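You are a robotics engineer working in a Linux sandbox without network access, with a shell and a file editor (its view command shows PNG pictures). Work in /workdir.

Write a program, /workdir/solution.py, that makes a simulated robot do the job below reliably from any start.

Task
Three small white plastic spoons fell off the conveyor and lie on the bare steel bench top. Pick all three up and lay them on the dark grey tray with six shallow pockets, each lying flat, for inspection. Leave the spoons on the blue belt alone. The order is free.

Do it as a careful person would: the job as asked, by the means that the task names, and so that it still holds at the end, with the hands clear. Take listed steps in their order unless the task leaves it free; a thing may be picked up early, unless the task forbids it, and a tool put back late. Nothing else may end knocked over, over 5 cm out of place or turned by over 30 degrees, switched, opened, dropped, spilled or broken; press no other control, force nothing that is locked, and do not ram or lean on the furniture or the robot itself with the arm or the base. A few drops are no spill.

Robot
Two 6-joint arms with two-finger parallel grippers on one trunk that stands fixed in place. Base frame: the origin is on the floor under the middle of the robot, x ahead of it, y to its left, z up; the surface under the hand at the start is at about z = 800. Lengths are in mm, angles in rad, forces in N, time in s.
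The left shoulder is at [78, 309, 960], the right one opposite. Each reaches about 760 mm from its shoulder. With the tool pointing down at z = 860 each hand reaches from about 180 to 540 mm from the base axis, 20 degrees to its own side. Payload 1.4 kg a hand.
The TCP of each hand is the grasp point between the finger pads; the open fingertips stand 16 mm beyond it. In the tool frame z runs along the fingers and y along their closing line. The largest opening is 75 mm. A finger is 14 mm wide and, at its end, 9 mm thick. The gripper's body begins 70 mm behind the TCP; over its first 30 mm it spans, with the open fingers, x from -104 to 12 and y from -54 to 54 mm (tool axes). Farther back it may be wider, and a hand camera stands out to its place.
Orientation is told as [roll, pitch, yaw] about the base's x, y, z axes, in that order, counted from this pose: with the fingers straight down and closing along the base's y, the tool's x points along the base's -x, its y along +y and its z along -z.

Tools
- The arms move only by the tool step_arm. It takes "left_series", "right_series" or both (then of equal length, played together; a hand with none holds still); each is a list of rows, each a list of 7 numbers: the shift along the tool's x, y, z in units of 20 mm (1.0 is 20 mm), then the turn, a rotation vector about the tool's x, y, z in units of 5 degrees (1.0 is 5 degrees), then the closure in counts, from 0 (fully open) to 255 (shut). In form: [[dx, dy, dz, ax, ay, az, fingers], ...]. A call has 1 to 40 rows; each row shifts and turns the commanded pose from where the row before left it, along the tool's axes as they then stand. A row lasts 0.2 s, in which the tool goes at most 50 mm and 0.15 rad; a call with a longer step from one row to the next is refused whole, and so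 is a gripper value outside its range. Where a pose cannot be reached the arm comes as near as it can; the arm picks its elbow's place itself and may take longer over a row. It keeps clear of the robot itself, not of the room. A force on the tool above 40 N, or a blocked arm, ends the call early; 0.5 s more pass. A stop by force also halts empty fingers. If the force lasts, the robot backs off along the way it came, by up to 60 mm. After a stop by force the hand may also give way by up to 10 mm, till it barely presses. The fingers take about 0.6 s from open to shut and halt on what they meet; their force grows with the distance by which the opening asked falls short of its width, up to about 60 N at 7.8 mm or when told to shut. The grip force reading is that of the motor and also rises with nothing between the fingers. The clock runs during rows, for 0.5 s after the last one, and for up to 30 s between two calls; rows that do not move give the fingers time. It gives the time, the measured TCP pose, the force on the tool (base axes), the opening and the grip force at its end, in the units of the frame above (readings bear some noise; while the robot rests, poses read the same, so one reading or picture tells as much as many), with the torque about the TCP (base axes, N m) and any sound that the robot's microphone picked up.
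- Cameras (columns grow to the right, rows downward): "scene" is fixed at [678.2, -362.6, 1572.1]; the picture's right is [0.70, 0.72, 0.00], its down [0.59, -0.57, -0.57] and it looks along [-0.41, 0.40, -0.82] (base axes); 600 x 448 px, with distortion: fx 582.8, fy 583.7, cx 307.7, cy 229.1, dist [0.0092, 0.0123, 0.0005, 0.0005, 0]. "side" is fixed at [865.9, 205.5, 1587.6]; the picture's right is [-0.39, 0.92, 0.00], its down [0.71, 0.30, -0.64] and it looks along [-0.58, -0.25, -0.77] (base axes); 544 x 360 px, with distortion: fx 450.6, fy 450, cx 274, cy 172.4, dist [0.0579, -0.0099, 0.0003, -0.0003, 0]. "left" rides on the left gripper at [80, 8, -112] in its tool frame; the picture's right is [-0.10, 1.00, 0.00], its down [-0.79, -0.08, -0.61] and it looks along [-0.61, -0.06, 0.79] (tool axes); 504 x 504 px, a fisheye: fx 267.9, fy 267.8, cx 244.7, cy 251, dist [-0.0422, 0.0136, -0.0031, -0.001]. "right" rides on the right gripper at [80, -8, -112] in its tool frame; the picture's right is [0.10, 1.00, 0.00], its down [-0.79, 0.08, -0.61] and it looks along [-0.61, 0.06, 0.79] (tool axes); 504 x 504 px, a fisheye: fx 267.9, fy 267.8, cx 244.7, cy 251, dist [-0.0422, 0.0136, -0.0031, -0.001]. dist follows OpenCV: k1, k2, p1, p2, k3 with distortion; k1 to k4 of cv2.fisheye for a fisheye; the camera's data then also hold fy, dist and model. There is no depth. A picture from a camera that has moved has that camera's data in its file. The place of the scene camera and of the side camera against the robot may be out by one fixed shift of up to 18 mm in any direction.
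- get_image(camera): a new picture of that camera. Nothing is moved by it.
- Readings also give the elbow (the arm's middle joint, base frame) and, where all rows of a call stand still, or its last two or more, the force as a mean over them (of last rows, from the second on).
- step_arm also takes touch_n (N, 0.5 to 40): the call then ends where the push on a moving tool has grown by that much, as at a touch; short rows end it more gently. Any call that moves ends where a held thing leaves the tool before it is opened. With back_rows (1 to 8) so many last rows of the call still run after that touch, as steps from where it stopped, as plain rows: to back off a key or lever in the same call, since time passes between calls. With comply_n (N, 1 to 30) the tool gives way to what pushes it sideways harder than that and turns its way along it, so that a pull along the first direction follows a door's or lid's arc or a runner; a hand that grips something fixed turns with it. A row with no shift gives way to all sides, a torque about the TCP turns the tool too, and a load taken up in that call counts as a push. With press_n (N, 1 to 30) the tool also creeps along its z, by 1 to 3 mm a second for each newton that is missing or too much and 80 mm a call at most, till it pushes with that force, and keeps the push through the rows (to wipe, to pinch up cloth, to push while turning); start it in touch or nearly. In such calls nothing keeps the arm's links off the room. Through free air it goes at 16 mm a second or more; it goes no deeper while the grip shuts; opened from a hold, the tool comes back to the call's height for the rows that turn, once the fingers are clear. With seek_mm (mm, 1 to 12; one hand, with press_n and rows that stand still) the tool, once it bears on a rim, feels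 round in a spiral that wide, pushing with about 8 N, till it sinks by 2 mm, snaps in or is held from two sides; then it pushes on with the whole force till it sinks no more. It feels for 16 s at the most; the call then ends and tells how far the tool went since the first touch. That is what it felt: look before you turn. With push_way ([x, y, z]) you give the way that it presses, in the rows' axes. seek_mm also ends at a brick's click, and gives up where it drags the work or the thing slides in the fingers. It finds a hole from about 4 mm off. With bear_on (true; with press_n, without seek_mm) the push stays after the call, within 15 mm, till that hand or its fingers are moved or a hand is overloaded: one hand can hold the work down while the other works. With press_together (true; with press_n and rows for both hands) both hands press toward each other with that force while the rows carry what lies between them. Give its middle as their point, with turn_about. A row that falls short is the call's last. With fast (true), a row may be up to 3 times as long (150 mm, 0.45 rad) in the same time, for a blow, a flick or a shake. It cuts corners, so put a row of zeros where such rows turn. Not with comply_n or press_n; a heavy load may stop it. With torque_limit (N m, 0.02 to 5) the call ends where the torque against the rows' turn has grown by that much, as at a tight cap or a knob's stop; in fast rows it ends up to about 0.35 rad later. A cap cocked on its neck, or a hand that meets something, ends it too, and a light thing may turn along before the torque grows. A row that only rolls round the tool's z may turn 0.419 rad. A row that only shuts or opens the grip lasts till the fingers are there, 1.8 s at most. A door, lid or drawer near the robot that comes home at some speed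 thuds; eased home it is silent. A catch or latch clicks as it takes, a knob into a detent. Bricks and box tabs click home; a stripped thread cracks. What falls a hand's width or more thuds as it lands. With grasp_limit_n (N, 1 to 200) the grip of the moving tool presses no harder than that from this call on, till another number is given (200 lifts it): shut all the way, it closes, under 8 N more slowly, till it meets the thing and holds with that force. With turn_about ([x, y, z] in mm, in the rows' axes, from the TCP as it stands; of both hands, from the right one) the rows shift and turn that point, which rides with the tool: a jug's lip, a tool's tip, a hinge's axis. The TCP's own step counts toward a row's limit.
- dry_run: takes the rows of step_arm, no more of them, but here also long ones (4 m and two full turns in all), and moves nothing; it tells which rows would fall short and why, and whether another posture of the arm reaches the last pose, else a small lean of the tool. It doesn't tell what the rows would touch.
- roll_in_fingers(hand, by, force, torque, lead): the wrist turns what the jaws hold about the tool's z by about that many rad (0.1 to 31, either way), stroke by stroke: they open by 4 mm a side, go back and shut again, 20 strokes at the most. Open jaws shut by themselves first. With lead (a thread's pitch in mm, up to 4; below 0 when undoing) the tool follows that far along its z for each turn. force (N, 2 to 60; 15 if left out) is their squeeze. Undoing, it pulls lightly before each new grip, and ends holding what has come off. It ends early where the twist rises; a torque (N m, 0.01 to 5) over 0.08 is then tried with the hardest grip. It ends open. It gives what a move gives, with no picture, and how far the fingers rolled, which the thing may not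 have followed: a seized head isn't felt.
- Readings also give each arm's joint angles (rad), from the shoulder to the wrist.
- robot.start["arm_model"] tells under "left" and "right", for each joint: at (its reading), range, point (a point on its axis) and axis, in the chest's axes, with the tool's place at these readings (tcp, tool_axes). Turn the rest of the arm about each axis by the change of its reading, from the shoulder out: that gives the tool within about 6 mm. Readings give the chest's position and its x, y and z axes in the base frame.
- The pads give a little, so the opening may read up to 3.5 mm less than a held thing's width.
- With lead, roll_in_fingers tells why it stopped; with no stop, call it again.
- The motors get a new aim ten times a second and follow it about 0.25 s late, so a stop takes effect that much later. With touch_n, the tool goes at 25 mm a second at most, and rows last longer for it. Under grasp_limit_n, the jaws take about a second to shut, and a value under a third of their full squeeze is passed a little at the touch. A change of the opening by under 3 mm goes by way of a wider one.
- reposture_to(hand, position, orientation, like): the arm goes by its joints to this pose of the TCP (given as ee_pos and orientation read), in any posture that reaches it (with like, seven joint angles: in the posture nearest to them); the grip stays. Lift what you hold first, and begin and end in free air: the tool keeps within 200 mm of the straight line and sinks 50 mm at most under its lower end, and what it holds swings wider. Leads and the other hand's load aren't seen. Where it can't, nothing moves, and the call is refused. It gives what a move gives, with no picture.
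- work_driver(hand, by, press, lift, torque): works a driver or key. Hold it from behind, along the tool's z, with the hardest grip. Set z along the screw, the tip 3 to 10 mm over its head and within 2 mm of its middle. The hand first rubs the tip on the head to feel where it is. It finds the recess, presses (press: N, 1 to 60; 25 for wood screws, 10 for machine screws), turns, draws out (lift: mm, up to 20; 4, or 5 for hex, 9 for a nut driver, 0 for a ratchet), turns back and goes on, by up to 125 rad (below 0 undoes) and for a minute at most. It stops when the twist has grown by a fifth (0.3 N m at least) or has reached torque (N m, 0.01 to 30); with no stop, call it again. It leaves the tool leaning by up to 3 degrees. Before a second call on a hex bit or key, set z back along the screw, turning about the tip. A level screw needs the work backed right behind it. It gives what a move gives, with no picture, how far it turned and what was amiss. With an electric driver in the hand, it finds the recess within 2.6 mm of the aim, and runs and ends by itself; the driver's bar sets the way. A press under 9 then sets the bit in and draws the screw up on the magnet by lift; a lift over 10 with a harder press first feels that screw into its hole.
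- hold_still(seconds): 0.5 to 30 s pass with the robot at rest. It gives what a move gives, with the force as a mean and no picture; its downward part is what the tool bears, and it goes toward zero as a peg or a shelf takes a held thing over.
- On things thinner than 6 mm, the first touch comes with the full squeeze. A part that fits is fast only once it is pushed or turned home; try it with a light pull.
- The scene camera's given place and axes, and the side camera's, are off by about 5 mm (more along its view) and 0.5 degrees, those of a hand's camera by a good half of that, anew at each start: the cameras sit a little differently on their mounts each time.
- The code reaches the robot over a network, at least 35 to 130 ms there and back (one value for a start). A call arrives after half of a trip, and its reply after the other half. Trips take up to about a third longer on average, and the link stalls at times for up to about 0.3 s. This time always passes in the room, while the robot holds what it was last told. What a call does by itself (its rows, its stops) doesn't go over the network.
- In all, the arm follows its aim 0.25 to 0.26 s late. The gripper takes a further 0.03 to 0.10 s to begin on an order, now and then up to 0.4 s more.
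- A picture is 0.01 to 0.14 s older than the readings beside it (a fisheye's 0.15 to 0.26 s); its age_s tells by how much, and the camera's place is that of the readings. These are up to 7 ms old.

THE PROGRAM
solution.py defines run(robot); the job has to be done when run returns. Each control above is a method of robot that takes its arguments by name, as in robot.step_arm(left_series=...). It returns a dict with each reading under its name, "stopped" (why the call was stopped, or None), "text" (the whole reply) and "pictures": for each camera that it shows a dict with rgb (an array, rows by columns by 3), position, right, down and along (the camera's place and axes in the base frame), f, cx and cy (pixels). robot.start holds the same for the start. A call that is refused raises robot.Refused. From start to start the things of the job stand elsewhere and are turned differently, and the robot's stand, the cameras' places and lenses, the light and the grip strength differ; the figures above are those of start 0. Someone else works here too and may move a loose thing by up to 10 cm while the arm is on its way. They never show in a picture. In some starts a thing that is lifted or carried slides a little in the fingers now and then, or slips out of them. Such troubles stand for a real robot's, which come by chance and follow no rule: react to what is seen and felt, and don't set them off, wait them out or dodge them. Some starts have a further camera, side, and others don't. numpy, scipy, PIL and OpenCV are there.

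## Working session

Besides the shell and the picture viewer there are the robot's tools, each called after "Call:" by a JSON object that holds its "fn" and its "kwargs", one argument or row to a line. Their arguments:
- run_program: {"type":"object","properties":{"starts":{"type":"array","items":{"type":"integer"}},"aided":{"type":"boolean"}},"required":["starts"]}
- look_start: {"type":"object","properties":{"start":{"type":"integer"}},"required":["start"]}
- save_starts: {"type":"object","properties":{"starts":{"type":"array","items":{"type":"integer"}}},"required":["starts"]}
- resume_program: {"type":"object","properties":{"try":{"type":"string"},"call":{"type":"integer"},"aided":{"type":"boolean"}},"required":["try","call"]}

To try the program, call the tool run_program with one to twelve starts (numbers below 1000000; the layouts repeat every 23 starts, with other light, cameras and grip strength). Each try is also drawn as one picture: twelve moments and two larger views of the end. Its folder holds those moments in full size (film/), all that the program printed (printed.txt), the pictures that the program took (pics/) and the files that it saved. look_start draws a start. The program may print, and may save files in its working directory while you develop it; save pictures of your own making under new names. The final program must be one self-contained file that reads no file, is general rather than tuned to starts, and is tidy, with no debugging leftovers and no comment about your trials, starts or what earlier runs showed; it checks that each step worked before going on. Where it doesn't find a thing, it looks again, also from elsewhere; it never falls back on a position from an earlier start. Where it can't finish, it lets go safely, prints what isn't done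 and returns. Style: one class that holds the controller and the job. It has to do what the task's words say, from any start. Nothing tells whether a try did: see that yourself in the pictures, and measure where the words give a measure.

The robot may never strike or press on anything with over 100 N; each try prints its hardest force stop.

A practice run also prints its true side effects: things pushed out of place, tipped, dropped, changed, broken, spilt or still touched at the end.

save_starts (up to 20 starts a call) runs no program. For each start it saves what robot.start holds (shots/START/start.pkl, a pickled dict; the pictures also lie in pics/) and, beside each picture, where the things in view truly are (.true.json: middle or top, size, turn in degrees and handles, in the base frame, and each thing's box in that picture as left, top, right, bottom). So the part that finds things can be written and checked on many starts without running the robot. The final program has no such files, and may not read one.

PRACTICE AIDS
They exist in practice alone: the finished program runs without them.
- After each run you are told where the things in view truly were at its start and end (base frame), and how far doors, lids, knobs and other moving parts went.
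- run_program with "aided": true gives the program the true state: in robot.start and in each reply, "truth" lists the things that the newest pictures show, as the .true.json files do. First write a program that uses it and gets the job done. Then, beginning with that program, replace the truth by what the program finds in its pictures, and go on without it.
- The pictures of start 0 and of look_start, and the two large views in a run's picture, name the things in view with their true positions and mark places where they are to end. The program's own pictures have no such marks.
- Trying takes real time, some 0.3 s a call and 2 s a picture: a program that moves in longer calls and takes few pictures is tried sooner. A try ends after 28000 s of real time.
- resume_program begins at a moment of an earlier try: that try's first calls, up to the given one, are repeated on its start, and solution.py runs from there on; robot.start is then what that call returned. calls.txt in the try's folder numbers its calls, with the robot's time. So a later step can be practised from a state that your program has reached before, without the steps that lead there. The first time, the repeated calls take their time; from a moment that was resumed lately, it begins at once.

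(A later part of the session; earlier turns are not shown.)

```bash
cd /workdir && cat src/d_job.py
```

```text
# ---------------------------------------------------------------- the job

class SpoonJob:
    """Finds the tray and the spoons with the hand cameras, and moves the spoons one at a time."""

    def __init__(self, robot):
        self.robot, self.reading = robot, robot.start
        self.arms = {hand: SimpleNamespace(
            chain=arm_chain(robot.start, hand),
            errors=np.zeros(9),       # six joint offsets and a shift, learnt from views of the tray
            mount=np.eye(4),          # the camera's true place on the hand against its given one,
            shifts=[],                # and the single measurements of it
            direction=np.zeros(6),    # the way each joint moved last
            opening=OPENING, span=0.0, parked=False) for hand in HANDS}
        self.sightings = []           # views in which the tray was measured
        self.tray = None              # pose of the middle of the tray's top
        self.checked = False          # whether the next two lists tell how the tray stands now
        self.seated = []              # pockets in which a spoon lies flat
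        self.blocked = []             # pockets that anything lies in or over
        self.loose = []               # spoons that still have to be moved

    # ------------------------------------------------------------ where the hands are

    def joints(self, hand):
        return np.array(self.reading[f"{hand}_joint angles"])[self.arms[hand].chain.used]

    def read_pose(self, hand):
        rotation = Rotation.from_euler("xyz", self.reading[f"{hand}_orientation"]).as_matrix()
        return pose(rotation @ TOOL_DOWN, self.reading[f"{hand}_ee_pos"])

    def correction(self, hand, joints):
        """Takes a pose as it is read at these joint angles to where it truly is."""
        chain, errors = self.arms[hand].chain, self.arms[hand].errors
        return pose(position=errors[6:]) @ forward(chain, joints + errors[:6])[0] @ inverse(forward(chain, joints)[0])

    def tool(self, hand):
        return self.correction(hand, self.joints(hand)) @ self.read_pose(hand)

    def joints_for(self, hand, tool):
        """The joint readings at which the tool truly has this pose, and whether it is in easy reach."""
        arm = self.arms[hand]
        joints, miss = solve_arm(arm.chain, pose(position=-arm.errors[6:]) @ tool)
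        joints = joints - arm.errors[:6]
        spare = np.minimum(joints - arm.chain.limits[:, 0], arm.chain.limits[:, 1] - joints)
        return joints, miss < 1 and spare.min() > 0.06 and spare[ELBOW] > 0.18

    def width(self, hand):
        return self.reading[f"{hand}_grip_width"]

    def holding(self, hand):
        arm = self.arms[hand]
        return arm.opening == 0 and -5 < self.width(hand) - arm.span < 3

    # ------------------------------------------------------------ moving

    def play(self, hand, rows, **limits):
        """Play rows with the fingers as they were last told; True unless the call was stopped."""
        closure = round(255 * (1 - self.arms[hand].opening / FULL_OPENING))
        for first in range(0, len(rows), 40):
            series = [row + [closure] for row in rows[first:first + 40]]
            self.reading = self.robot.step_arm(**{f"{hand}_series": series}, **limits)
            if self.reading["stopped"]:
                return False
        return True

    def set_fingers(self, hand, opening):
        self.arms[hand].opening = opening
        for _ in range(4):
            before = self.width(hand)
            self.play(hand, [[0.0] * 6] * 3, grasp_limit_n=GRIP_FORCE)
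            if abs(self.width(hand) - opening) < 1.5 or abs(self.width(hand) - before) < 0.5:
                break

    def drive(self, hand, change, pace=30.0, **limits):
        """Change the joint angles along a straight path of the tool, allowing for the joints' friction."""
        arm, joints = self.arms[hand], self.joints(hand)
        direction = np.where(abs(change) > 0.0015, np.sign(change), arm.direction)
        first = forward(arm.chain, joints + FRICTION * arm.direction)[0]
        last = forward(arm.chain, joints + change + FRICTION * direction)[0]
        done = self.play(hand, rows_between(first, last, pace), **limits)
        arm.direction, arm.parked = direction * done, False
        return done

    def go(self, hand, tool, pace=30.0, **limits):
        """Move straight to a pose; False if something holds the hand up or it loses its load."""
        for _ in range(3):
            before = self.tool(hand)
            done = self.drive(hand, self.joints_for(hand, tool)[0] - self.joints(hand), pace, **limits)
            if np.linalg.norm(difference(tool, self.tool(hand))[:3]) < 8:
                return True
            if not done and (not limits or np.linalg.norm(difference(before, self.tool(hand))[:3]) < 2):
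                return False     # a guarded move that still gets on was only stopped by friction
        return done

    def trim(self, hand, error):
        """Take out a small pose error without the shoulder, which sticks too much for that."""
        slope = forward(self.arms[hand].chain, self.joints(hand))[1] * POSE_WEIGHTS[:, None]
        slope[:, SHOULDER] = 0
        change = np.linalg.solve(slope.T @ slope + 20 * np.eye(6), slope.T @ (error * POSE_WEIGHTS))
        return self.drive(hand, change, pace=6.0)

    def settle(self, hand, tool, tolerance):
        """Come down gently to a pose near the work and stand within tolerance of it."""
        if np.linalg.norm(difference(tool, self.tool(hand))[:3]) > 10:
            if not self.go(hand, raised(tool, 4), pace=5.0, touch_n=GUARD_FORCE):
                return False
        for _ in range(6):
            error = difference(tool, self.tool(hand))
            if np.linalg.norm(error[:3] * (1, 1, 0.7)) < tolerance and abs(error[5]) < 0.03:
                break
            if not self.trim(hand, error):
                return False
        return True

    def rise(self, hand, z):
        """Lift the TCP straight up to z, if it is lower."""
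        tool = self.tool(hand)
        if tool[2, 3] < z - 6:
            self.go(hand, raised(tool, z - tool[2, 3]), pace=15.0)

    def travel(self, hand, tool, height=LOOK_HEIGHT):
        """Go to a pose with the fingertips at least height over the bench, the other hand out of the way."""
        self.park(OTHER[hand])
        self.rise(hand, BENCH_Z + TIP + height)
        return self.go(hand, tool)

    def park(self, hand):
        if not self.arms[hand].parked:
            self.rise(hand, BENCH_Z + TIP + 80)
            self.go(hand, pose(TOOL_DOWN, np.array(PARK) * (1, SIDE[hand], 1)), pace=40.0)
            self.arms[hand].parked = True

    def touch_down(self, hand, tool):
        """Lower the fingers in short steps till they rest on something; gives how far over the pose that is."""
        heights = []
        for _ in range(20):
            error = difference(tool, self.tool(hand))
            heights.append(-error[2])
            if heights[-1] < -9 or (len(heights) > 2 and heights[-3] - heights[-1] < 0.7):
                break
            error[2] = -max(1.5, min(4.0, heights[-1] - 2))
            self.trim(hand, error)
        self.trim(hand, np.array([0, 0, 0.5, 0, 0, 0]))
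        return heights[-1]

    # ------------------------------------------------------------ looking

    def look(self, hand):
        """A picture from a hand at rest.  The first ones also tell where the camera sits against the fingers."""
        for _ in range(6):
            before = self.read_pose(hand)
            self.reading = self.robot.hold_still(seconds=0.5)
            if np.linalg.norm(difference(before, self.read_pose(hand)) * POSE_WEIGHTS) < 0.6:
                break
        arm, view = self.arms[hand], make_view(self.robot.get_image(camera=hand)["pictures"][hand])
        view.hand, view.joints, view.given = hand, self.joints(hand), view.pose
        tool = inverse(view.given) @ self.read_pose(hand)
        if len(arm.shifts) < 7 and arm.opening == OPENING:
            fitted = fit_fingers(view, tool, self.width(hand))
            if fitted is not None:
                arm.shifts.append((tool - fitted)[:3, 3])
                arm.mount = pose(position=np.median(arm.shifts, 0))
        hide_gripper(view, inverse(arm.mount) @ tool, self.width(hand))
        return self.located(view)

    def located(self, view):
        view.pose = self.correction(view.hand, view.joints) @ view.given @ self.arms[view.hand].mount
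        return view

    def measure_tray(self, view, search=True):
        """Fit the tray where it was, or else wherever it is in the view, and learn from it."""
        fit = self.tray is not None and fit_tray(view, self.tray)
        if not fit and search:
            fit = find_tray(view, SEARCH_AREA)
        if not fit:
            return False
        view.tray = fit
        if fit.quality > 0.8 and fit.edges > 100:
            self.sightings.append(view)
            self.calibrate()
        seen = self.located(view).pose @ fit.frame
        yaw = heading(seen)
        if self.tray is not None:
            yaw = heading(self.tray) + wrap(yaw - heading(self.tray), math.pi)
        self.tray = flat_pose(*seen[:3, 3], yaw)
        return True

    def calibrate(self):
        """Find the arms' errors from the tray being level, of known height, and mostly where it was before."""
        spread = np.tile(ARM_ERRORS, 2)
        for outlier in (30, 15, 8, 4, 3, 3):
            errors = np.concatenate([self.arms[hand].errors for hand in HANDS])
            terms, earlier = [], []
            for view in self.sightings:
                arm, column = self.arms[view.hand], 9 * HANDS.index(view.hand)
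                tool, jacobian = forward(arm.chain, view.joints + arm.errors[:6])
                tray = self.located(view).pose @ view.tray.frame
                slope = np.zeros((6, 18))
                slope[:, column:column + 6] = jacobian
                slope[:3, column:column + 6] += np.cross(jacobian[3:].T, tray[:3, 3] - tool[:3, 3]).T
                slope[:3, column + 6:column + 9] = np.eye(3)
                state = np.r_[tray[:3, 3] - (0, 0, TRAY_Z), -tray[1, 2], tray[0, 2], heading(tray)]
                far = max(np.linalg.norm(view.tray.frame[:3, 3]) / 220, 1)
                noise = np.array([1.5, 1.5, far, 0.006, 0.006, 0.01]) * far
                terms.append((state[2:5] / noise[2:5], slope[2:5] / noise[2:5, None]))
                for other_state, other_slope, other_noise in earlier[-3:]:
                    change, both = state - other_state, 1.5 * np.hypot(noise, other_noise)
                    change[5] = wrap(change[5], math.pi)
                    terms.append(((change / both)[[0, 1, 5]], ((slope - other_slope) / both[:, None])[[0, 1, 5]]))
                earlier.append((state, slope, noise))
            normal, gradient = np.diag(spread ** -2), errors / spread ** 2
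            for miss, slope in terms:
                weight = 1 / (1 + miss @ miss / outlier ** 2) ** 2
                normal, gradient = normal + weight * slope.T @ slope, gradient + weight * slope.T @ miss
            for hand, values in zip(HANDS, np.split(errors - np.linalg.solve(normal, gradient), 2)):
                self.arms[hand].errors = values

    def view_of(self, hand, point, distance, swing=0.0):
        """A picture that shows a point from this distance, clear of the fingers; None if out of reach."""
        base = self.arms[hand].chain.points[0]
        yaw = math.atan2(point[1] - base[1], point[0] - base[0]) + swing * SIDE[hand]
        sight = np.array([80.0, 0, -112]) + distance * np.array([-0.17, 0, 0.985])
        for lean in np.radians([0, 10, 20, 30, 40]):
            rotation = turn((0, 0, yaw)) @ turn((0, -lean, 0)) @ TOOL_DOWN
            tool = pose(rotation, (point[0], point[1], BENCH_Z) - rotation @ sight)
            if self.joints_for(hand, tool)[1]:
                self.travel(hand, tool, 80)
                return self.look(hand)
        return None

    def note_spoons(self, view, centre, radius):
        """Bring the list of loose spoons on the bench up to date round a point."""
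        area = [(max(low, at - radius), min(high, at + radius)) for (low, high), at in zip(SEARCH_AREA, centre)]
        for spoon in self.loose:
            inside = all(low < at < high for (low, high), at in zip(area, spoon.pose[:2, 3]))
            near = np.linalg.norm(spoon.pose[:3, 3] - view.pose[:3, 3]) < 240
            if inside and near and not spoon.on_tray and in_sight(view, apply(spoon.pose, SPOON_OUTLINE)):
                spoon.score = 0.0
        for score, place in find_spoons(view, area, BENCH_Z + RIM_HEIGHT):
            if score > SPOON_SCORE and not self.over_tray(place):
                self.note_spoon(score, place, on_tray=False)
        self.loose = [spoon for spoon in self.loose if spoon.score > 0]

    def note_spoon(self, score, place, on_tray):
        spoon = next((spoon for spoon in self.loose if gap(spoon.pose, place) < 24), None)
        if spoon is None:
            spoon = SimpleNamespace(score=0.0, tries=0)
            self.loose.append(spoon)
        if score > spoon.score - 0.05:
            spoon.pose, spoon.on_tray = place, on_tray
        spoon.score = max(score, spoon.score)

    def forget(self, spoon):
        self.loose = [other for other in self.loose if other is not spoon]

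    def look_round(self, hand, point, distance=280):
        """Search the bench round a point, with this hand or else with the other."""
        view = self.view_of(hand, point, distance) or self.view_of(OTHER[hand], point, distance)
        if view:
            self.note_spoons(view, point, 0.6 * distance)

    def over_tray(self, place, margin=0.0):
        if self.tray is None:
            return False
        return bool((abs((inverse(self.tray) @ place)[:2, 3]) < np.array(TRAY_SIZE) / 2 + margin).all())

    def survey(self, swing):
        """Look over the bench and the tray with both hands."""
        views = []
        for hand in HANDS:
            for x, y in SURVEY_POINTS:
                view = self.view_of(hand, (x, y * SIDE[hand]), 270, swing)
                if view:
                    self.measure_tray(view)
                    views.append((view, (x, y * SIDE[hand])))
            for turned in (swing + 0.8, swing - 0.5):
                view = self.tray is not None and self.view_of(hand, self.tray[:2, 3], 230, turned)
                if view:
                    self.measure_tray(view)
        for view, point in views:
            self.note_spoons(self.located(view), point, 190)

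    def inspect_tray(self, hand):
        """See which pockets hold a spoon that lies flat, and whether one lies askew; False without a full view."""
        for looker, swing in ((hand, 0.0), (hand, 0.0), (hand, 0.6), (OTHER[hand], 0.0)):
            view = self.tray is not None and self.view_of(looker, self.tray[:2, 3], 240, swing)
            if view and self.measure_tray(view) and in_sight(view, apply(self.tray, np.c_[POCKETS * (1.8, 1.3), [0] * 6])):
                break
        else:
            return False
        self.seated, self.blocked = [], []
        for spoon in self.loose:
            spoon.score *= not self.over_tray(spoon.pose)
        for score, place in find_spoons(view, [(at - 100, at + 100) for at in self.tray[:2, 3]], self.tray[2, 3] - 0.5):
            shade = sample(view.grey, pixels(view, apply(place, SPOON_OUTLINE[:3] / 2))).min()
            if score < SPOON_SCORE or not self.over_tray(place) or shade < (view.tray.dark + view.tray.bright) / 2:
                continue
            outline = apply(inverse(self.tray) @ place, SPOON_OUTLINE)
            beyond = (abs(outline[:, None, :2] - POCKETS) - np.array(POCKET_SIZE) / 2).max(2)
            self.blocked += np.flatnonzero(beyond.min(0) < 0).tolist()
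            if beyond.max(0).min() < 1.2:
                self.seated.append(int(beyond.max(0).argmin()))
            else:
                self.note_spoon(*match_spoon(view, raised(place, 4), 5), on_tray=True)
        self.loose = [spoon for spoon in self.loose if spoon.score > 0]
        return True

    # ------------------------------------------------------------ planning

    def pocket(self, index):
        """Pose of the middle of a pocket, at the height of the rim of a spoon that lies on the ribs."""
        return self.tray @ flat_pose(*POCKETS[index], RIM_HEIGHT, 0)

    def strain(self, hand, place, lean):
        """How awkward it is for a hand to work at a place with this lean; infinite if it cannot."""
        for height in (0, LOOK_HEIGHT):
            joints, reached = self.joints_for(hand, tool_over(place, lean, height))
            if not reached:
                return math.inf
        return 2 * max(joints[ELBOW] - 2.5, 0) + 0.15 * joints[WRIST_ROLL] ** 2

    def best_pocket(self, hand, lean):
        """The easiest free pocket for a hand, as (strain, pocket, turn of the hand against the tray)."""
        options = []
        for index in set(range(len(POCKETS))) - set(self.blocked):
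            for turned in (0, math.pi):
                hides_tray = POCKETS[index, 0] * math.cos(turned) < 0
                strain = self.strain(hand, self.pocket(index) @ flat_pose(0, 0, 0, turned), lean)
                options.append((strain + 0.15 * hides_tray, index, turned))
        return min(options, default=(math.inf, None, 0))

    def crowded(self, spoon, place, opening):
        """Whether a finger that comes down at this place would land on the tray's edge or on another spoon."""
        feet = [place @ flat_pose(x, side * (opening / 2 + y), 0, 0) for side in (-1, 1) for x in (-8, 8) for y in (0, 9)]
        if not spoon.on_tray and any(self.over_tray(foot, 1.5) for foot in feet):
            return True
        return any(np.linalg.norm((inverse(other.pose) @ foot)[:2, 3] / (BOWL[0] + 6, BOWL[1] + 2)) < 1
                   for other in self.loose if other is not spoon for foot in feet)

    def grips(self, spoon, pockets):
        """The ways to take a spoon, best first.  One taken by its ends, or out of reach of the pockets, is relayed."""
        grips = []
        for skew, opening, extra in GRIPS:
            if grips and not spoon.tries and grips[0].cost < extra:
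                break
            for hand, turned in itertools.product(HANDS, (skew, skew + math.pi)):
                place = spoon.pose @ flat_pose(0, 0, 0, turned)
                if opening > OPENING:
                    place = spoon.pose @ flat_pose(-STUB / 2, 0, 0, turned)
                if self.crowded(spoon, place, opening):
                    continue
                onward = {lean: pockets[hand, lean] if opening <= OPENING else math.inf for lean in LEANS}
                cost, lean = min((3 * lean + min(onward[lean], RELAY_COST) + self.strain(hand, place, lean), lean)
                                 for lean in LEANS)
                if cost < math.inf:
                    grips.append(SimpleNamespace(
                        cost=cost + extra, spoon=spoon, hand=hand, lean=lean, opening=opening,
                        offset=inverse(spoon.pose) @ place, relay=onward[lean] > RELAY_COST))
            grips.sort(key=lambda grip: grip.cost)
        return grips

    def plan(self, surveys):
        """A grip on that one of the likeliest spoons which leaves the least choice; None if none is worth a try."""
        least = SURE_SCORE - 0.02 * (surveys - 1)
        worth = [spoon for spoon in self.loose if spoon.score > least and spoon.tries < 3 + 2 * surveys]
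        pockets = {(hand, lean): self.best_pocket(hand, lean)[0] for hand in HANDS for lean in LEANS}
        choices = []
        for spoon in sorted(worth, key=lambda spoon: 0.05 * spoon.tries - spoon.score):
            grips = len(choices) < SPOONS - len(self.seated) and self.grips(spoon, pockets)
            if grips:
                choices.append(grips[spoon.tries // 2 % len(grips)])
        return max(choices, key=lambda grip: min(grip.cost, 2.5) - 3 * grip.spoon.tries, default=None)

    def free_spot(self, hand, lean):
        """A clear place in the middle of the bench, within reach of both hands."""
        for x, y in sorted(RELAY_SPOTS, key=lambda spot: math.dist(spot, RELAY_SPOTS[0])):
            place = flat_pose(x, y, BENCH_Z + RIM_HEIGHT, 0)
            if (not self.over_tray(place, 50) and all(gap(place, spoon.pose) > 75 for spoon in self.loose)
                    and self.strain(hand, place, lean) < math.inf):
                return place
        return None

    # ------------------------------------------------------------ picking and laying

    def find_again(self, hand, spoon, reach):
        """Measure a spoon that lies just under the fingers; False if it is not there."""
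        score, place = match_spoon(self.look(hand), spoon.pose, reach, reach / 25)
        if score > CLOSE_SCORE:
            spoon.pose = place
        return score > CLOSE_SCORE

    def straddle(self, grip):
        """Set the open fingers down on either side of the spoon, checking it at each height."""
        hand, spoon = grip.hand, grip.spoon

        def aim(height):
            return tool_over(spoon.pose @ grip.offset, grip.lean, height)

        planned = spoon.pose
        spoon.tries += 1
        if self.arms[hand].opening != grip.opening:
            self.set_fingers(hand, grip.opening)
        if not self.travel(hand, aim(LOOK_HEIGHT)):
            return False
        if not spoon.on_tray:
            self.note_spoons(self.look(hand), spoon.pose[:2, 3], 50)
            if spoon.score == 0 or abs(wrap(heading(spoon.pose) - heading(planned))) > 0.4:
                return False
        for _ in range(5):
            if not (self.settle(hand, aim(AIM_HEIGHT), 1.5) and self.find_again(hand, spoon, 9)):
                return False
            if gap(aim(0), self.tool(hand)) < 3.5:
                height = self.touch_down(hand, aim(0))
                if not spoon.on_tray:      # the touch tells the bench's height better than the joints do
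                    spoon.pose = raised(spoon.pose, height)
                if abs(spoon.pose[2, 3] - planned[2, 3]) > 9 or not self.find_again(hand, spoon, 7):
                    return False
                if gap(aim(0), self.tool(hand)) < 3.5:
                    return True
        return False

    def pick(self, grip):
        """Take a spoon; gives its pose in the tool's axes, or None."""
        hand, spoon = grip.hand, grip.spoon
        if not self.straddle(grip):
            return None
        self.set_fingers(hand, 0)
        self.arms[hand].span = 2 * BOWL[1] if grip.opening <= OPENING else 2 * BOWL[0] + STUB
        if not self.holding(hand):
            self.set_fingers(hand, grip.opening)
            return None
        self.forget(spoon)
        tool = self.tool(hand)
        centred = apply(tool, (inverse(tool) @ spoon.pose)[:3, 3] * (1, 0, 1))
        return inverse(tool) @ flat_pose(*centred, heading(tool) + math.pi * (grip.offset[0, 0] < 0))

    def put_down(self, hand, place, lean):
        """Set the held spoon down on the bench and let go."""
        if self.travel(hand, tool_over(place, lean, CARRY_HEIGHT), CARRY_HEIGHT) and self.holding(hand):
            if self.settle(hand, tool_over(place, lean, AIM_HEIGHT), 2.0):
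                self.touch_down(hand, tool_over(place, lean))
        self.set_fingers(hand, self.arms[hand].span + 12)

    def lay(self, hand, lean, held):
        """Carry the held spoon to a free pocket and let it go just over the ribs; False if that did not work."""
        chosen_at, low = None, False

        def aim(height):
            place = self.pocket(index) @ flat_pose(0, 0, height, turned + math.pi * (held[0, 0] > 0))
            return place @ flat_pose(STUB / 2, 0, 0, 0)

        for _ in range(10):
            if chosen_at is None or gap(chosen_at, self.tray) > 10:
                strain, index, turned = self.best_pocket(hand, lean)
                if strain == math.inf:
                    return False
                chosen_at, low = self.tray, False
                moved = self.travel(hand, aim(CARRY_HEIGHT - TRAY_HEIGHT) @ inverse(held), CARRY_HEIGHT)
            else:
                moved, low = self.settle(hand, aim(RELEASE_HEIGHT) @ inverse(held), 0.9), True
            view = self.look(hand)
            if not self.holding(hand):
                return False
            score, place = match_spoon(view, self.tool(hand) @ held, 8, 0.3)
            if score > SURE_SCORE:
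                held = inverse(self.tool(hand)) @ place
            if not self.measure_tray(view):
                view, chosen_at = self.view_of(hand, self.tray[:2, 3], 260), None
                if not (view and self.measure_tray(view)):
                    return False
                continue
            miss = inverse(aim(RELEASE_HEIGHT)) @ self.tool(hand) @ held
            if low and (abs(miss[:3, 3]) < RELEASE_TOLERANCE).all() and abs(heading(miss)) < 0.07:
                self.set_fingers(hand, OPENING)
                return True
            if not moved:
                chosen_at = None
        return False

    def transfer(self, grip):
        """Move one spoon on its way, and look at what has come of it."""
        hand, source = grip.hand, grip.spoon.pose
        held = self.pick(grip)
        if held is None:
            self.look_round(hand, source[:2, 3])
            if not grip.spoon.on_tray:
                return
        elif grip.relay or not self.lay(hand, grip.lean, held):
            if self.holding(hand):
                spot = self.free_spot(hand, grip.lean)
                self.put_down(hand, grip.spoon.pose @ grip.offset if spot is None else spot, grip.lean)
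            point = self.tool(hand)[:2, 3]
            self.rise(hand, BENCH_Z + TIP + LOOK_HEIGHT)
            self.set_fingers(hand, OPENING)
            self.look_round(hand, point)
        self.checked = self.inspect_tray(hand)

    def finished(self):
        return self.checked and len(self.seated) >= SPOONS

    def work(self):
        surveys = 0
        for _ in range(ROUNDS):
            if self.finished():
                return
            grip = self.plan(surveys) if self.checked else None
            clues = [spoon for spoon in self.loose if not spoon.tries and not spoon.on_tray]
            if grip:
                self.transfer(grip)
            elif self.checked and clues:
                clue = max(clues, key=lambda spoon: spoon.score)
                clue.tries += 1
                self.look_round(HANDS[int(clue.pose[1, 3] < 0)], clue.pose[:2, 3], 225)
            elif surveys < len(SURVEY_TURNS):
                self.survey(SURVEY_TURNS[surveys])
                self.checked = self.inspect_tray(HANDS[-1])
                surveys += 1
            else:
                return

    def run(self):
        try:
            self.work()
        except self.robot.Refused as refusal:
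            print(f"The robot refused a move: {refusal}")
        for hand in HANDS:
            if self.holding(hand):
                self.touch_down(hand, raised(self.tool(hand), BENCH_Z + TIP - self.tool(hand)[2, 3]))
                self.set_fingers(hand, self.arms[hand].span + 12)
            self.park(hand)
        if self.finished():
            print("Done: all three spoons lie flat in pockets of the tray.")
        elif self.tray is None:
            print("Not done: the tray was not found.")
        else:
            print(f"Not done: only {len(self.seated)} of {SPOONS} spoons were seen lying flat in pockets of the tray.")


def run(robot):
    SpoonJob(robot).run()
```

```bash
cd /workdir && cat src/b_tray.py src/c_spoon.py src/z_dev.py && cat dev.py show.py tr.sh tr2.sh sq.py
```

```text
# ---------------------------------------------------------------- the tray

def rectangle_marks(centre, size):
    """Edge marks on the sides of a level rectangle, clear of its corners."""
    marks = []
    for axis, side in itertools.product((0, 1), (-1, 1)):
        outward, half_side = np.eye(3)[axis] * side, np.eye(3)[1 - axis] * (size[1 - axis] / 2 - 4)
        middle = np.r_[centre, 0] + outward * size[axis] / 2
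        marks.append(edge_marks(middle - half_side, middle + half_side, outward, 5))
    return np.vstack(marks)


def tray_candidates(view, area):
    """Dark grey patches of the tray's size in brighter surroundings."""
    step, half = 4.0, np.array(TRAY_SIZE) / 2
    grey, clear, xs, ys = top_view(view, area, flat_pose(0, 0, TRAY_Z - 3, 0), step)
    if clear.sum() < 200:
        return []
    share = grey / (np.percentile(grey[clear > 0], 75) + 1)
    bright = np.interp(share, (0.6, 0.75), (0, 1)).astype(np.float32) * clear
    dark = np.interp(share, (0.1, 0.22, 0.6, 0.75), (0, 1, 1, 0)).astype(np.float32) * clear
    yaws, scores = np.arange(0, math.pi, math.pi / 36), []
    for yaw in yaws:
        u, v = stencil_grid(124, step, yaw)
        outside = np.maximum(abs(u) - half[0], abs(v) - half[1])
        score = 1.0
        for image, stencil in ((dark, outside < 0), (bright, (outside > 0) & (outside < 20))):
            score = score * correlate(image, stencil) / np.maximum(correlate(clear, stencil), 0.6 * stencil.sum())
        scores.append(score)
    return [place for _, place in peaks(np.array(scores), yaws, xs, ys, TRAY_Z, 70, 0.25, 5)]


def fit_outline(view, prior, dark, bright):
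    """A rough pose of the tray in the camera's axes, from its dark outline alone."""
    image = np.clip((view.grey - dark) / (bright - dark), 0.3, 0.65)
    frame, scale = prior, view.focal[0] / np.linalg.norm(prior[:3, 3])
    for reach in (16, 10, 6, 4):
        marks = rectangle_marks((0, 0), TRAY_SIZE)
        facing = np.sum((inverse(frame)[:3, 3] - marks[:, 0]) * marks[:, 2], 1) > 0
        marks[facing, 0, 2] = -TRAY_HEIGHT
        edges = find_edges(view, image, frame, marks, 1, max(3, round(reach * scale)))
        use = edges.seen & (edges.strength > 0.1)
        frame, _ = fit_edges(view, frame, edges, use, prior, TRAY_SPREAD, max(0.7, reach * scale / 5))
    return frame


def fit_ribs(view, frame, prior, dark, bright):
    """Refine a rough pose on the edges of the tray's top; quality is the share of those in view that fit."""
    rim = rectangle_marks((0, 0), TRAY_SIZE)
    marks = np.vstack([rim] + [rectangle_marks(centre, POCKET_SIZE) for centre in POCKETS])
    on_rim = np.arange(len(marks)) < len(rim)
    level, pale = np.log(view.grey + 15), math.log(0.6 * dark + 0.4 * bright + 15)
    scale = view.focal[0] / np.linalg.norm(frame[:3, 3])
    for reach in (3.5, 2.5, 1.5, 1.2):
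        eye = inverse(frame)[:3, 3] - marks[:, 0]
        facing = np.sum(eye * marks[:, 2], 1) / eye[:, 2] * on_rim    # a wall that shows is darker than the top
        edges = find_edges(view, level, frame, marks, np.where(facing > 0, -1, 1), max(2, round(reach * scale)))
        seen = edges.seen & ((facing <= 0) | (facing > 0.4)) & (on_rim | (edges.profile.max(1) < pale))
        use = seen & (edges.strength > 0.05)
        frame, misses = fit_edges(view, frame, edges, use, prior, TRAY_SPREAD, max(0.4, reach * scale / 4))
    fitting = int(np.sum(abs(misses) < 0.9))
    return SimpleNamespace(frame=frame, edges=fitting, quality=fitting / max(seen.sum(), 1), dark=dark, bright=bright)


def fit_tray(view, guess):
    """The tray's pose in the camera's axes, found from a guess; None if it does not fit."""
    prior = inverse(view.pose) @ guess
    rim, _, outward = rectangle_marks((0, 0), TRAY_SIZE).transpose(1, 0, 2)
    shades = []
    for points, rank in ((np.vstack([rim * size for size in (0.3, 0.5, 0.7, 0.9)]), 45), (rim + 18 * outward, 60)):
        uv = pixels(view, points, prior)
        values = sample(view.grey, uv)[sample(view.clear, uv, 0) > 0]
        if len(values) < 25:
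            return None
        shades.append(np.percentile(values, rank))
    if shades[1] < 1.2 * shades[0]:
        return None
    fits = [fit_ribs(view, frame, prior, *shades) for frame in (prior, fit_outline(view, prior, *shades))]
    fit = max(fits, key=lambda fit: fit.edges * fit.quality)
    return fit if fit.edges >= 60 and fit.quality >= 0.7 else None


def find_tray(view, area):
    for guess in tray_candidates(view, area):
        for variant in ((0, 0, 0, 0), (0, 0, 0, math.pi / 2), (0, 16, 0, math.pi / 2), (0, -16, 0, math.pi / 2)):
            fit = fit_tray(view, guess @ flat_pose(*variant))
            if fit:
                return fit
    return None


# ---------------------------------------------------------------- spoons
# A spoon's pose has its origin in the middle of the bowl's rim and its x axis away from the stub.

def spoon_pattern():
    """Points of a spoon that look brighter (weight > 0) or darker than what is round them.

    The weights have a column for each of eight stretches of the rim, and a last one for the stub.
    """
    angle = np.linspace(0.45 - math.pi, math.pi - 0.45, 56)
    rim = np.c_[BOWL[0] * np.cos(angle), BOWL[1] * np.sin(angle) * (0.99 - 0.04 * np.cos(angle)), 0 * angle]
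    outward = rim / (BOWL[0] ** 2, BOWL[1] ** 2, 1)
    outward /= np.linalg.norm(outward, axis=1, keepdims=True)
    stretches, stub = np.repeat(np.eye(9)[:8], 7, axis=0), np.tile(np.eye(9)[8], (5, 1))
    rail = np.linspace((-21, 5.8, 0), (-29, 4.3, 0), 5)
    parts = [(rim - 0.8 * outward, stretches), (rim + 1.3 * outward, -stretches), (rail, stub), (rail * (1, -1, 1), stub)]
    for x, weight in ((-20.0, 1), (-22.1, -2.5), (-24.3, 1.5), (-26.6, -2.5), (-29.3, 1.5)):   # the stub's ribs
        parts.append((np.linspace((x, -2.8, 0), (x, 2.8, 0), 5), weight * stub))
    points, weights = (np.vstack(column) for column in zip(*parts))
    return points, weights / abs(weights).sum()


def fine_detail(grey, step):
    """Thin bright and dark marks of a flat view, scaled to -1 .. 1 whatever their contrast."""
    level = np.log(grey + 15)
    band = cv2.GaussianBlur(level, (0, 0), 0.3 / step) - cv2.GaussianBlur(level, (0, 0), 1.3 / step)
    return band / (abs(band) + 0.015)


def match_spoon(view, guess, reach=2.0, swing=0.15):
    """The best fit of the spoon's pattern near a guessed pose and in its plane, as (score, pose)."""
    step, half = 0.4, reach + 38
    detail = fine_detail(top_view(view, [(-half, half)] * 2, guess, step)[0], step)
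    points, weights = spoon_pattern()
    best = np.zeros(3)
    for span, count in (((reach, reach, swing), 2 * round(reach) + 1), ((0.8, 0.8, 0.06), 7), ((0.2, 0.2, 0.02), 5)):
        xs, ys, yaws = (middle + np.linspace(-size, size, count) for middle, size in zip(best, span))
        shifts = np.stack(np.meshgrid(xs, ys), -1).reshape(-1, 1, 2)
        places = np.array([apply(flat_pose(half, half, 0, yaw), points)[:, :2] + shifts for yaw in yaws])
        parts = sample(detail, places / step) @ weights
        rim = parts[..., :-1]      # where the steel glares, it is brighter than the bowl
        scores = np.maximum(rim, -0.7 * rim).sum(-1) + parts[..., -1]
        k, i = np.unravel_index(scores.argmax(), scores.shape)
        best = np.r_[shifts[i, 0], yaws[k]]
    return float(scores.max()), guess @ flat_pose(best[0], best[1], 0, best[2])


def is_white(view, place):
    """Whether a bowl has no colour but the cast that the steel has in this picture."""
    steel = np.median(view.rgb[(view.clear > 0) & (view.grey > np.median(view.grey))], axis=0)
    bowl = cv2.getRectSubPix(np.ascontiguousarray(view.rgb), (5, 5), pixels(view, place[:3, 3]).tolist())
    share = (bowl.mean((0, 1)) + 1) / (steel + 1)
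    return share.max() < 1.25 * share.min()


def find_spoons(view, area, z):
    """Pale things with a spoon's outline and stub whose rim lies at height z, as (score, pose), best first."""
    step, radius = 0.9, 32
    area = [(low - radius, high + radius) for low, high in area]
    grey, clear, xs, ys = top_view(view, area, flat_pose(0, 0, z, 0), step)
    detail = fine_detail(grey, step) * clear
    steel = np.percentile(view.grey[view.clear > 0], 70)
    pale = np.clip(5 * grey / steel - 2.3, 0, 1) * clear
    flaws = cv2.blur(1 - pale + 0.5 * abs(detail), (round(15 / step),) * 2)
    points, weights = spoon_pattern()
    yaws, scores = np.arange(-math.pi, math.pi, math.pi / 27), []
    middle = round(radius / step)
    for yaw in yaws:
        stencil = np.zeros((2 * middle + 1,) * 2)
        cells = np.round(apply(flat_pose(0, 0, 0, yaw), points) / step).astype(int) + middle
        np.add.at(stencil, (cells[:, 1], cells[:, 0]), weights.sum(1))
        scores.append(correlate(detail, stencil) - 0.4 * flaws)
    found = []
    for _, place in peaks(np.array(scores), yaws, xs, ys, z, 40, 0.1, 7):
        score, place = match_spoon(view, place)
        cell = (place[None, :2, 3] - (xs[0], ys[0])) / step
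        if is_white(view, place):
            found.append((score - 0.5 * max(sample(flaws, cell)[0] - 0.2, 0), place))
    found.sort(key=lambda spoon: -spoon[0])
    stubs = [place @ flat_pose(-BOWL[0] - STUB / 2, 0, 0, 0) for _, place in found]
    return [spoon for i, spoon in enumerate(found) if all(gap(stubs[i], better) > STUB for better in stubs[:i])]


# ======== development tail: logging only
import pickle, time, functools
np.set_printoptions(precision=2, suppress=True, linewidth=200)
_LOG = []
_JOB = []
class _Proxy:
    def __init__(s, r): s._r = r; s.start = r.start; s.Refused = r.Refused; s.n = 0; _LOG.append(('start', r.start))
    def __getattr__(s, name):
        f = getattr(s._r, name)
        def g(**k):
            o = f(**k); s.n += 1
            _LOG.append((name, {a: b for a, b in o.items() if a != 'text'}))
            if o.get('stopped'): print('   STOP', s.n, o['stopped'][:150])
            if 'sound' in o.get('text', '') or 'thud' in o.get('text', ''): print('   SOUND', s.n, [l for l in o['text'].split('\n') if 'sound' in l or 'thud' in l])
            return o
        return g
def _p(m): return '(%.1f %.1f %.1f %.0f)' % (*m[:3, 3], math.degrees(heading(m)))
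def _wrap(name, show):
    if not hasattr(SpoonJob, name): return
    f = getattr(SpoonJob, name)
    def g(self, *a, **k):
        n = self.robot.n; t = time.process_time()
        o = f(self, *a, **k)
        try: txt = show(self, o, *a, **k)
        except Exception as e: txt = 'ERR %r' % e
        if txt: print('[%d-%d t%.0f cpu%.1f] %s %s' % (n, self.robot.n, self.reading['clock'], time.process_time() - t, name, txt))
        return o
    setattr(SpoonJob, name, g)
def _loose(j): return ' '.join('%s%.2f/%d%s' % (_p(s.pose), s.score, s.tries, 'T' * s.on_tray) for s in j.loose)
def _err(j, h, tool): e = difference(tool, j.tool(h)); return '%s %s deg' % (e[:3].round(1), np.degrees(e[3:]).round(1))
_wrap('measure_tray', lambda j, o, v, *a, **k: '%s %s' % (v.hand, 'q%.2f n%d d%.0f %s tilt %s' % (v.tray.quality, v.tray.edges, np.linalg.norm(v.tray.frame[:3, 3]), _p(j.tray), np.degrees((v.pose @ v.tray.frame)[:2, 2]).round(1)) if o else 'none'))
_wrap('survey', lambda j, o, *a: _loose(j) + ''.join('\n     %s %s %s mount %s' % (h, np.degrees(j.arms[h].errors[:6]).round(1), j.arms[h].errors[6:].round(1), j.arms[h].mount[:3, 3].round(1)) for h in HANDS))
_wrap('note_spoons', lambda j, o, *a, **k: _loose(j))
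_wrap('inspect_tray', lambda j, o, *a: '%s seated %s blocked %s %s' % (o, j.seated, j.blocked, _loose(j)))
_wrap('plan', lambda j, o, *a: o and '%s %s turned %.0f lean %.0f open %.0f cost %.2f%s' % (o.hand, _p(o.spoon.pose), math.degrees(heading(o.offset)), math.degrees(o.lean), o.opening, o.cost, ' RELAY' * bool(o.relay)) or 'none')
_wrap('go', lambda j, o, h, t, *a, **k: '' if o else 'FAILED %s %s %s' % (h, _p(t), _err(j, h, t)))
_wrap('settle', lambda j, o, h, t, *a, **k: _err(j, h, t) + ' F %s' % j.reading[h + '_ft_force'])
_wrap('touch_down', lambda j, o, h, t, *a, **k: 'h %.1f ' % o + _err(j, h, t) + ' F %s' % j.reading[h + '_ft_force'])
_wrap('set_fingers', lambda j, o, h, w: '%s %s -> %s f %s at %s' % (h, w, j.reading[h + '_grip_width'], j.reading[h + '_grasp_force'], _p(j.tool(h))))
_wrap('pick', lambda j, o, *a: 'none' if o is None else str(o if isinstance(o, bool) else o[:3, 3].round(1)))
_wrap('lay', lambda j, o, *a: str(o))
_match = match_spoon
def match_spoon(view, guess, *a, **k):
    o = _match(view, guess, *a, **k)
    if a or k: print('     match %.2f %s moved %s' % (o[0], _p(o[1]), _p(inverse(guess) @ o[1])))
    return o
_look = SpoonJob.look
def _look2(self, hand, *a, **k):
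    v = _look(self, hand, *a, **k); _LOG.append(('view', dict(n=self.robot.n, hand=hand, pose=v.pose, tool=self.tool(hand), tray=self.tray, mount=self.arms[hand].mount))); return v
SpoonJob.look = _look2
_run = run
def run(robot):
    import io, contextlib, traceback
    out = io.StringIO()
    try:
        with contextlib.redirect_stdout(out): _run(_Proxy(robot))
    finally:
        pickle.dump(_LOG, open('log.pkl', 'wb')); open('trace.txt', 'w').write(out.getvalue()); print(out.getvalue().strip().split('\n')[-1])
import glob,pickle,time,sys,os
exec(''.join(open(f).read() for f in sorted(glob.glob('src/[a-c]_*.py'))))
from scipy.optimize import least_squares
from geo import shots,sheet
from lib0 import load,truth
def toolpose(read,h): return pose(Rotation.from_euler('xyz',read[h+'_orientation']).as_matrix()@TOOL_DOWN,read[h+'_ee_pos'])
def startshots(n):
    d=load(n); d['truth']=truth(n)
    return [dict(tag='start',cam=c,pic=p,read=d,truth=d['truth'],start=d,run=f'shots/{n}') for c,p in d['pictures'].items()]
def viewof(s,margin=6):
    v=make_view(s['pic'])
    if s['cam'] in HANDS: hide_gripper(v,inverse(v.pose)@toolpose(s['read'],s['cam']),s['read'][s['cam']+'_grip_width'])
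    return v
def calibrated(run):
    """shots of a run with hand cameras corrected through the joint model, in the true frame"""
    S=shots(run); F=pickle.load(open('fits.pkl','rb')); out=[]
    for h in HANDS:
        O=[f for f in F if f['run']==run and f['cam']==h and f['q']>.88 and f['n']>150]
        ch=arm_chain(S[0]['start'],h); tr=[t for t in S[0]['start']['truth'] if t['name']=='sample tray'][0]
        T0=flat_pose(*tr['centre'][:2],811,math.radians(tr['yaw']))
        def cor(x,read,P):
            q=np.array(read[h+'_joint angles'])[ch.used]
            return nudge([*x[6:9],0,0,0])@forward(ch,q+x[:6])[0]@inverse(forward(ch,q)[0])@P
        def errs(x):
            o_=[]
            for o in O:
                W=cor(x,o['read'],o['pose'])@o['frame']
                if W[:3,0]@T0[:3,0]<0: W=W@flat_pose(0,0,0,math.pi)
                o_.append(np.r_[W[:3,3]-T0[:3,3],np.degrees(turn_vector(W[:3,:3]@T0[:3,:3].T))]/[1,1,1,.3,.3,.4])
            return np.ravel(o_)
        sp=np.r_[.015,.02,.02,.05,.04,.05,5,5,5]
        x=least_squares(lambda x:np.r_[errs(x),x/sp],np.zeros(9),x_scale=sp,loss='soft_l1',f_scale=1.5).x if O else np.zeros(9)
        for s in S:
            if s['cam']==h:
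                s['view']=viewof(s); s['view'].pose=cor(x,s['read'],s['view'].pose)
    for s in S:
        if 'view' not in s: s['view']=viewof(s)
    return S
def patch(v,P,z,size=(70,44),res=.25,img=None):
    a,b=np.meshgrid(np.arange(-size[0]/2,size[0]/2,res),np.arange(-size[1]/2,size[1]/2,res))
    X=apply(P,np.stack([a,b,a*0],-1)); X[...,2]=z
    uv=pixels(v,X).astype(np.float32); return cv2.remap(v.grey if img is None else img,uv,None,cv2.INTER_CUBIC)
def logviews(run):
    """views of a job run, by call number, posed as the program had them"""
    L=pickle.load(open(run+'/log.pkl','rb')); out={}; last=L[0][1]
    for i,(t,o) in enumerate(L):
        if 'left_ee_pos' in o: last=o
        if t=='view':
            g=L[i-1][1]; p=g['pictures'][o['hand']]; v=make_view(p); v.rgb=p['rgb']
            hide_gripper(v,inverse(o['mount'])@inverse(v.pose)@toolpose(last,o['hand']),last[o['hand']+'_grip_width'])
            v.given=v.pose; v.pose=o['pose']; v.hand=o['hand']; v.tooltrue=o['tool']; v.tray0=o['tray']; v.truth=g.get('truth'); v.read=last; v.n=o['n']; v.run=run
            out[o['n']]=v
    return out
def remount(V):
    """true tool pose in the camera's axes per hand, from the finger outline"""
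    out={}
    for h in HANDS:
        F=[]
        for k,v in V.items():
            if v.hand==h and v.read[h+'_grip_width']>35 and len(F)<6:
                T=inverse(v.given)@toolpose(v.read,h); f=fit_fingers(v,T,v.read[h+'_grip_width'])
                if f is not None: F.append(f)
        if F: out[h]=pose(F[0][:3,:3],np.median([f[:3,3] for f in F],0))
    return out
exec(open('dev.py').read())
ims=[];cache={}
for a in sys.argv[1:]:
    r,ns=a.split(':'); V=logviews(glob.glob('runs/'+r)[0])
    for n in ns.split(','):
        k=min(V,key=lambda k:abs(k-int(n))); im=V[k].rgb[:400].copy(); cv2.putText(im,f'{r} {k}',(4,14),0,.5,(255,255,0)); ims.append(im)
sheet(ims,min(3,len(ims)),'v/a.png')
#!/bin/bash
# brief trace of runs
for d in "$@"; do echo "== $d"; grep -E "plan |STOP|SOUND|FAILED|pick none|lay False|inspect_tray|tray (left|right) none|one:|survey" runs/$d/trace.txt | sed -E 's/ cpu[0-9.]+//; s/ 805.5//g; s/; the commanded pose.*//' | cut -c1-${W:-170}; done
#!/bin/bash
# trace of one run between two call numbers
sed -E 's/ cpu[0-9.]+//; s/ 805.5//g; s/; the commanded pose.*//' runs/$1/trace.txt | awk -v a=$2 -v b=$3 '{ if (match($0,/^\[[0-9]+-[0-9]+/)) { split(substr($0,2,RLENGTH-1),p,"-"); cur=p[2]+0 } if (cur>=a && cur<=b) print }' | grep -v ${X:-note_spoons} | cut -c1-${W:-150}
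exec(open('dev.py').read())
np.set_printoptions(precision=1,suppress=True,linewidth=200)
r,h,a,b=sys.argv[1],sys.argv[2],int(sys.argv[3]),int(sys.argv[4])
L=pickle.load(open('runs/'+r+'/log.pkl','rb')); n=-1; prev=None
for t,o in L:
    if t=='view':
        if a<=n<=b: print('      view tool',o['tool'][:3,3])
        continue
    n+=1
    if a<=n<=b and h+'_ee_pos' in o:
        q=np.array(o[h+'_joint angles'])[[0,1,3,4,5,6]]
        print(n,t[:6],'t%.1f'%o['clock'],np.array(o[h+'_ee_pos']),np.degrees(o[h+'_orientation']),'F',np.array(o[h+'_ft_force']),'T',(np.array(o[h+'_ft_torque'])*100).round(),'w',o[h+'_grip_width'],'dq',(q-prev)*1000 if prev is not None else '')
        prev=q
```

```bash
cd /workdir && ls && ls runs | tail -30 && cat runs/010_start2/printed.txt | tail -20 && ls runs/010_start2
```

```text
build.sh
close.pkl
dev.py
exp2.py
exp_base.py
fing.pkl
fits.pkl
geo.py
kin.py
layouts.txt
lib0.py
mkset.py
pics
rec.pkl
runs
seg.pkl
set8.pkl
shots
show.py
solution.py
sq.py
src
src_v1
start0
t1.py
t10.py
t11.py
t12.py
t13.py
t14.py
t15.py
t2.py
t20.py
t21.py
t22.py
t23.py
t24.py
t25.py
t26.py
t27.py
t28.py
t29.py
t3.py
t4.py
t5.py
t6.py
t7.py
t8.py
t9.py
tr.sh
tr2.sh
trayfit.py
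trayhist.py
v
004_start4
004_start5
004_start7
004_start9
005_start2
005_start20
006_start0
006_start20
006_start9
007_start9
008_start0
008_start1
008_start16
008_start2
008_start5
008_start8
009_start0
009_start16
009_start3
009_start5
009_start6
009_start8
010_start1
010_start10
010_start11
010_start12
010_start2
010_start4
010_start7
010_start9
Not done: only 2 of 3 spoons were seen lying flat in pockets of the tray.
calls.txt
film
film.png
log.pkl
pics
printed.txt
solution.py
trace.txt
```

```bash
cd /workdir && ./tr2.sh 010_start2 60 135; grep -l "left the tool" runs/*/trace.txt
```

```text
[56-64 t92] touch_down h 0.6 [ 0.3 -1.  -0.8] [-0.5  1.7  0. ] deg F [-6.8, -1.1, 0.1]
     match 0.68 (489.9 -159.9 806.1 -72) moved (-0.7 0.2 0.0 -1)
[66-68 t97] set_fingers right 0 -> 24.7 f 13.7 at (491.4 -161.5 817.0 108)
[48-68 t97] pick [-0.7  0.  11. ]
     match 0.84 (375.4 39.6 840.0 170) moved (0.1 -0.6 -0.0 -1)
[73-73 t105] measure_tray right q0.97 n153 d204 (420.3 72.0 810.4 171) tilt [ 0.2 -0.2]
[73-76 t108] settle [0.2 0.  1. ] [ 0.1 -0.  -0. ] deg F [2.2, 1.1, 0.8]
     match 0.86 (373.5 39.9 820.6 170) moved (-0.3 -0.0 0.0 -1)
[78-78 t110] measure_tray right q0.95 n127 d193 (421.6 71.2 810.4 171) tilt [ 0.1 -0.4]
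[78-79 t112] set_fingers right 40.0 -> 39.9 f 0.0 at (370.5 39.4 829.7 -8)
[68-79 t112] lay True
[83-83 t117] measure_tray right q1.00 n278 d232 (421.7 69.8 810.8 170) tilt [0.  0.1]
[79-83 t117] inspect_tray True seated [5] blocked [5] (445.8 175.5 -16)0.80/0 (202.3 7.9 165)0.31/0 (364.7 -207.7 -45)0.72/0 (547.5 -187.0 -99)0.37/0
[83-83 t117] plan right (364.7 -207.7 -45) turned -0 lean 14 open 40 cost 1.01
[86-88 t129] settle [ 0.3 -0.2  0.5] [-0.2  0.2  0. ] deg F [-1.0, -0.6, 1.0]
     match 0.72 (367.6 -207.6 -46) moved (-0.8 1.1 0.0 -1)
[90-98 t136] touch_down h 1.4 [ 0.  -0.5 -1.5] [-0.9  2.6  0. ] deg F [-1.8, -0.1, 0.7]
     match 0.73 (367.2 -207.4 806.9 -46) moved (-0.4 -0.1 0.0 -0)
[100-102 t141] set_fingers right 0 -> 24.9 f 14.0 at (366.9 -206.2 818.2 -46)
[83-102 t141] pick [ 2.   0.  11.1]
   STOP 104 stopped in row 9 (right hand): the held thing left the tool
[102-106 t146] lay False
[107-108 t148] set_fingers right 40.0 -> 40.1 f 0.1 at (452.0 21.1 864.3 -9)
[116-116 t157] measure_tray right q1.00 n278 d237 (419.8 71.3 810.8 171) tilt [-0.   0.1]
[113-116 t157] inspect_tray True seated [5] blocked [5] (445.8 175.5 -16)0.80/0 (202.3 7.9 165)0.31/0 (547.5 -187.0 -99)0.37/0 (450.5 -8.6 18)0.36/0
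[116-116 t157] plan left (445.8 175.5 -16) turned -0 lean 0 open 40 cost 0.01
[120-122 t171] settle [-0.   0.5  0.1] [ 0.1  0.5 -0.1] deg F [0.4, 0.1, 3.0]
     match 0.62 (447.0 176.0 -16) moved (1.0 0.6 0.0 -1)
[124-130 t177] touch_down h 1.8 [ 1.  -0.4 -1.6] [0.4 1.5 0.1] deg F [-4.2, 0.9, 0.7]
     match 0.70 (446.4 177.0 807.3 -16) moved (-0.9 0.7 0.0 1)
[132-134 t182] set_fingers left 0 -> 24.9 f 14.0 at (447.0 176.7 817.6 -17)
[116-134 t182] pick [ 0.9 -0.  10.2]
     match 0.69 (467.3 99.5 843.0 -8) moved (0.3 0.3 -0.0 1)
runs/008_start1/trace.txt
runs/008_start16/trace.txt
runs/009_start16/trace.txt
runs/010_start2/trace.txt
```

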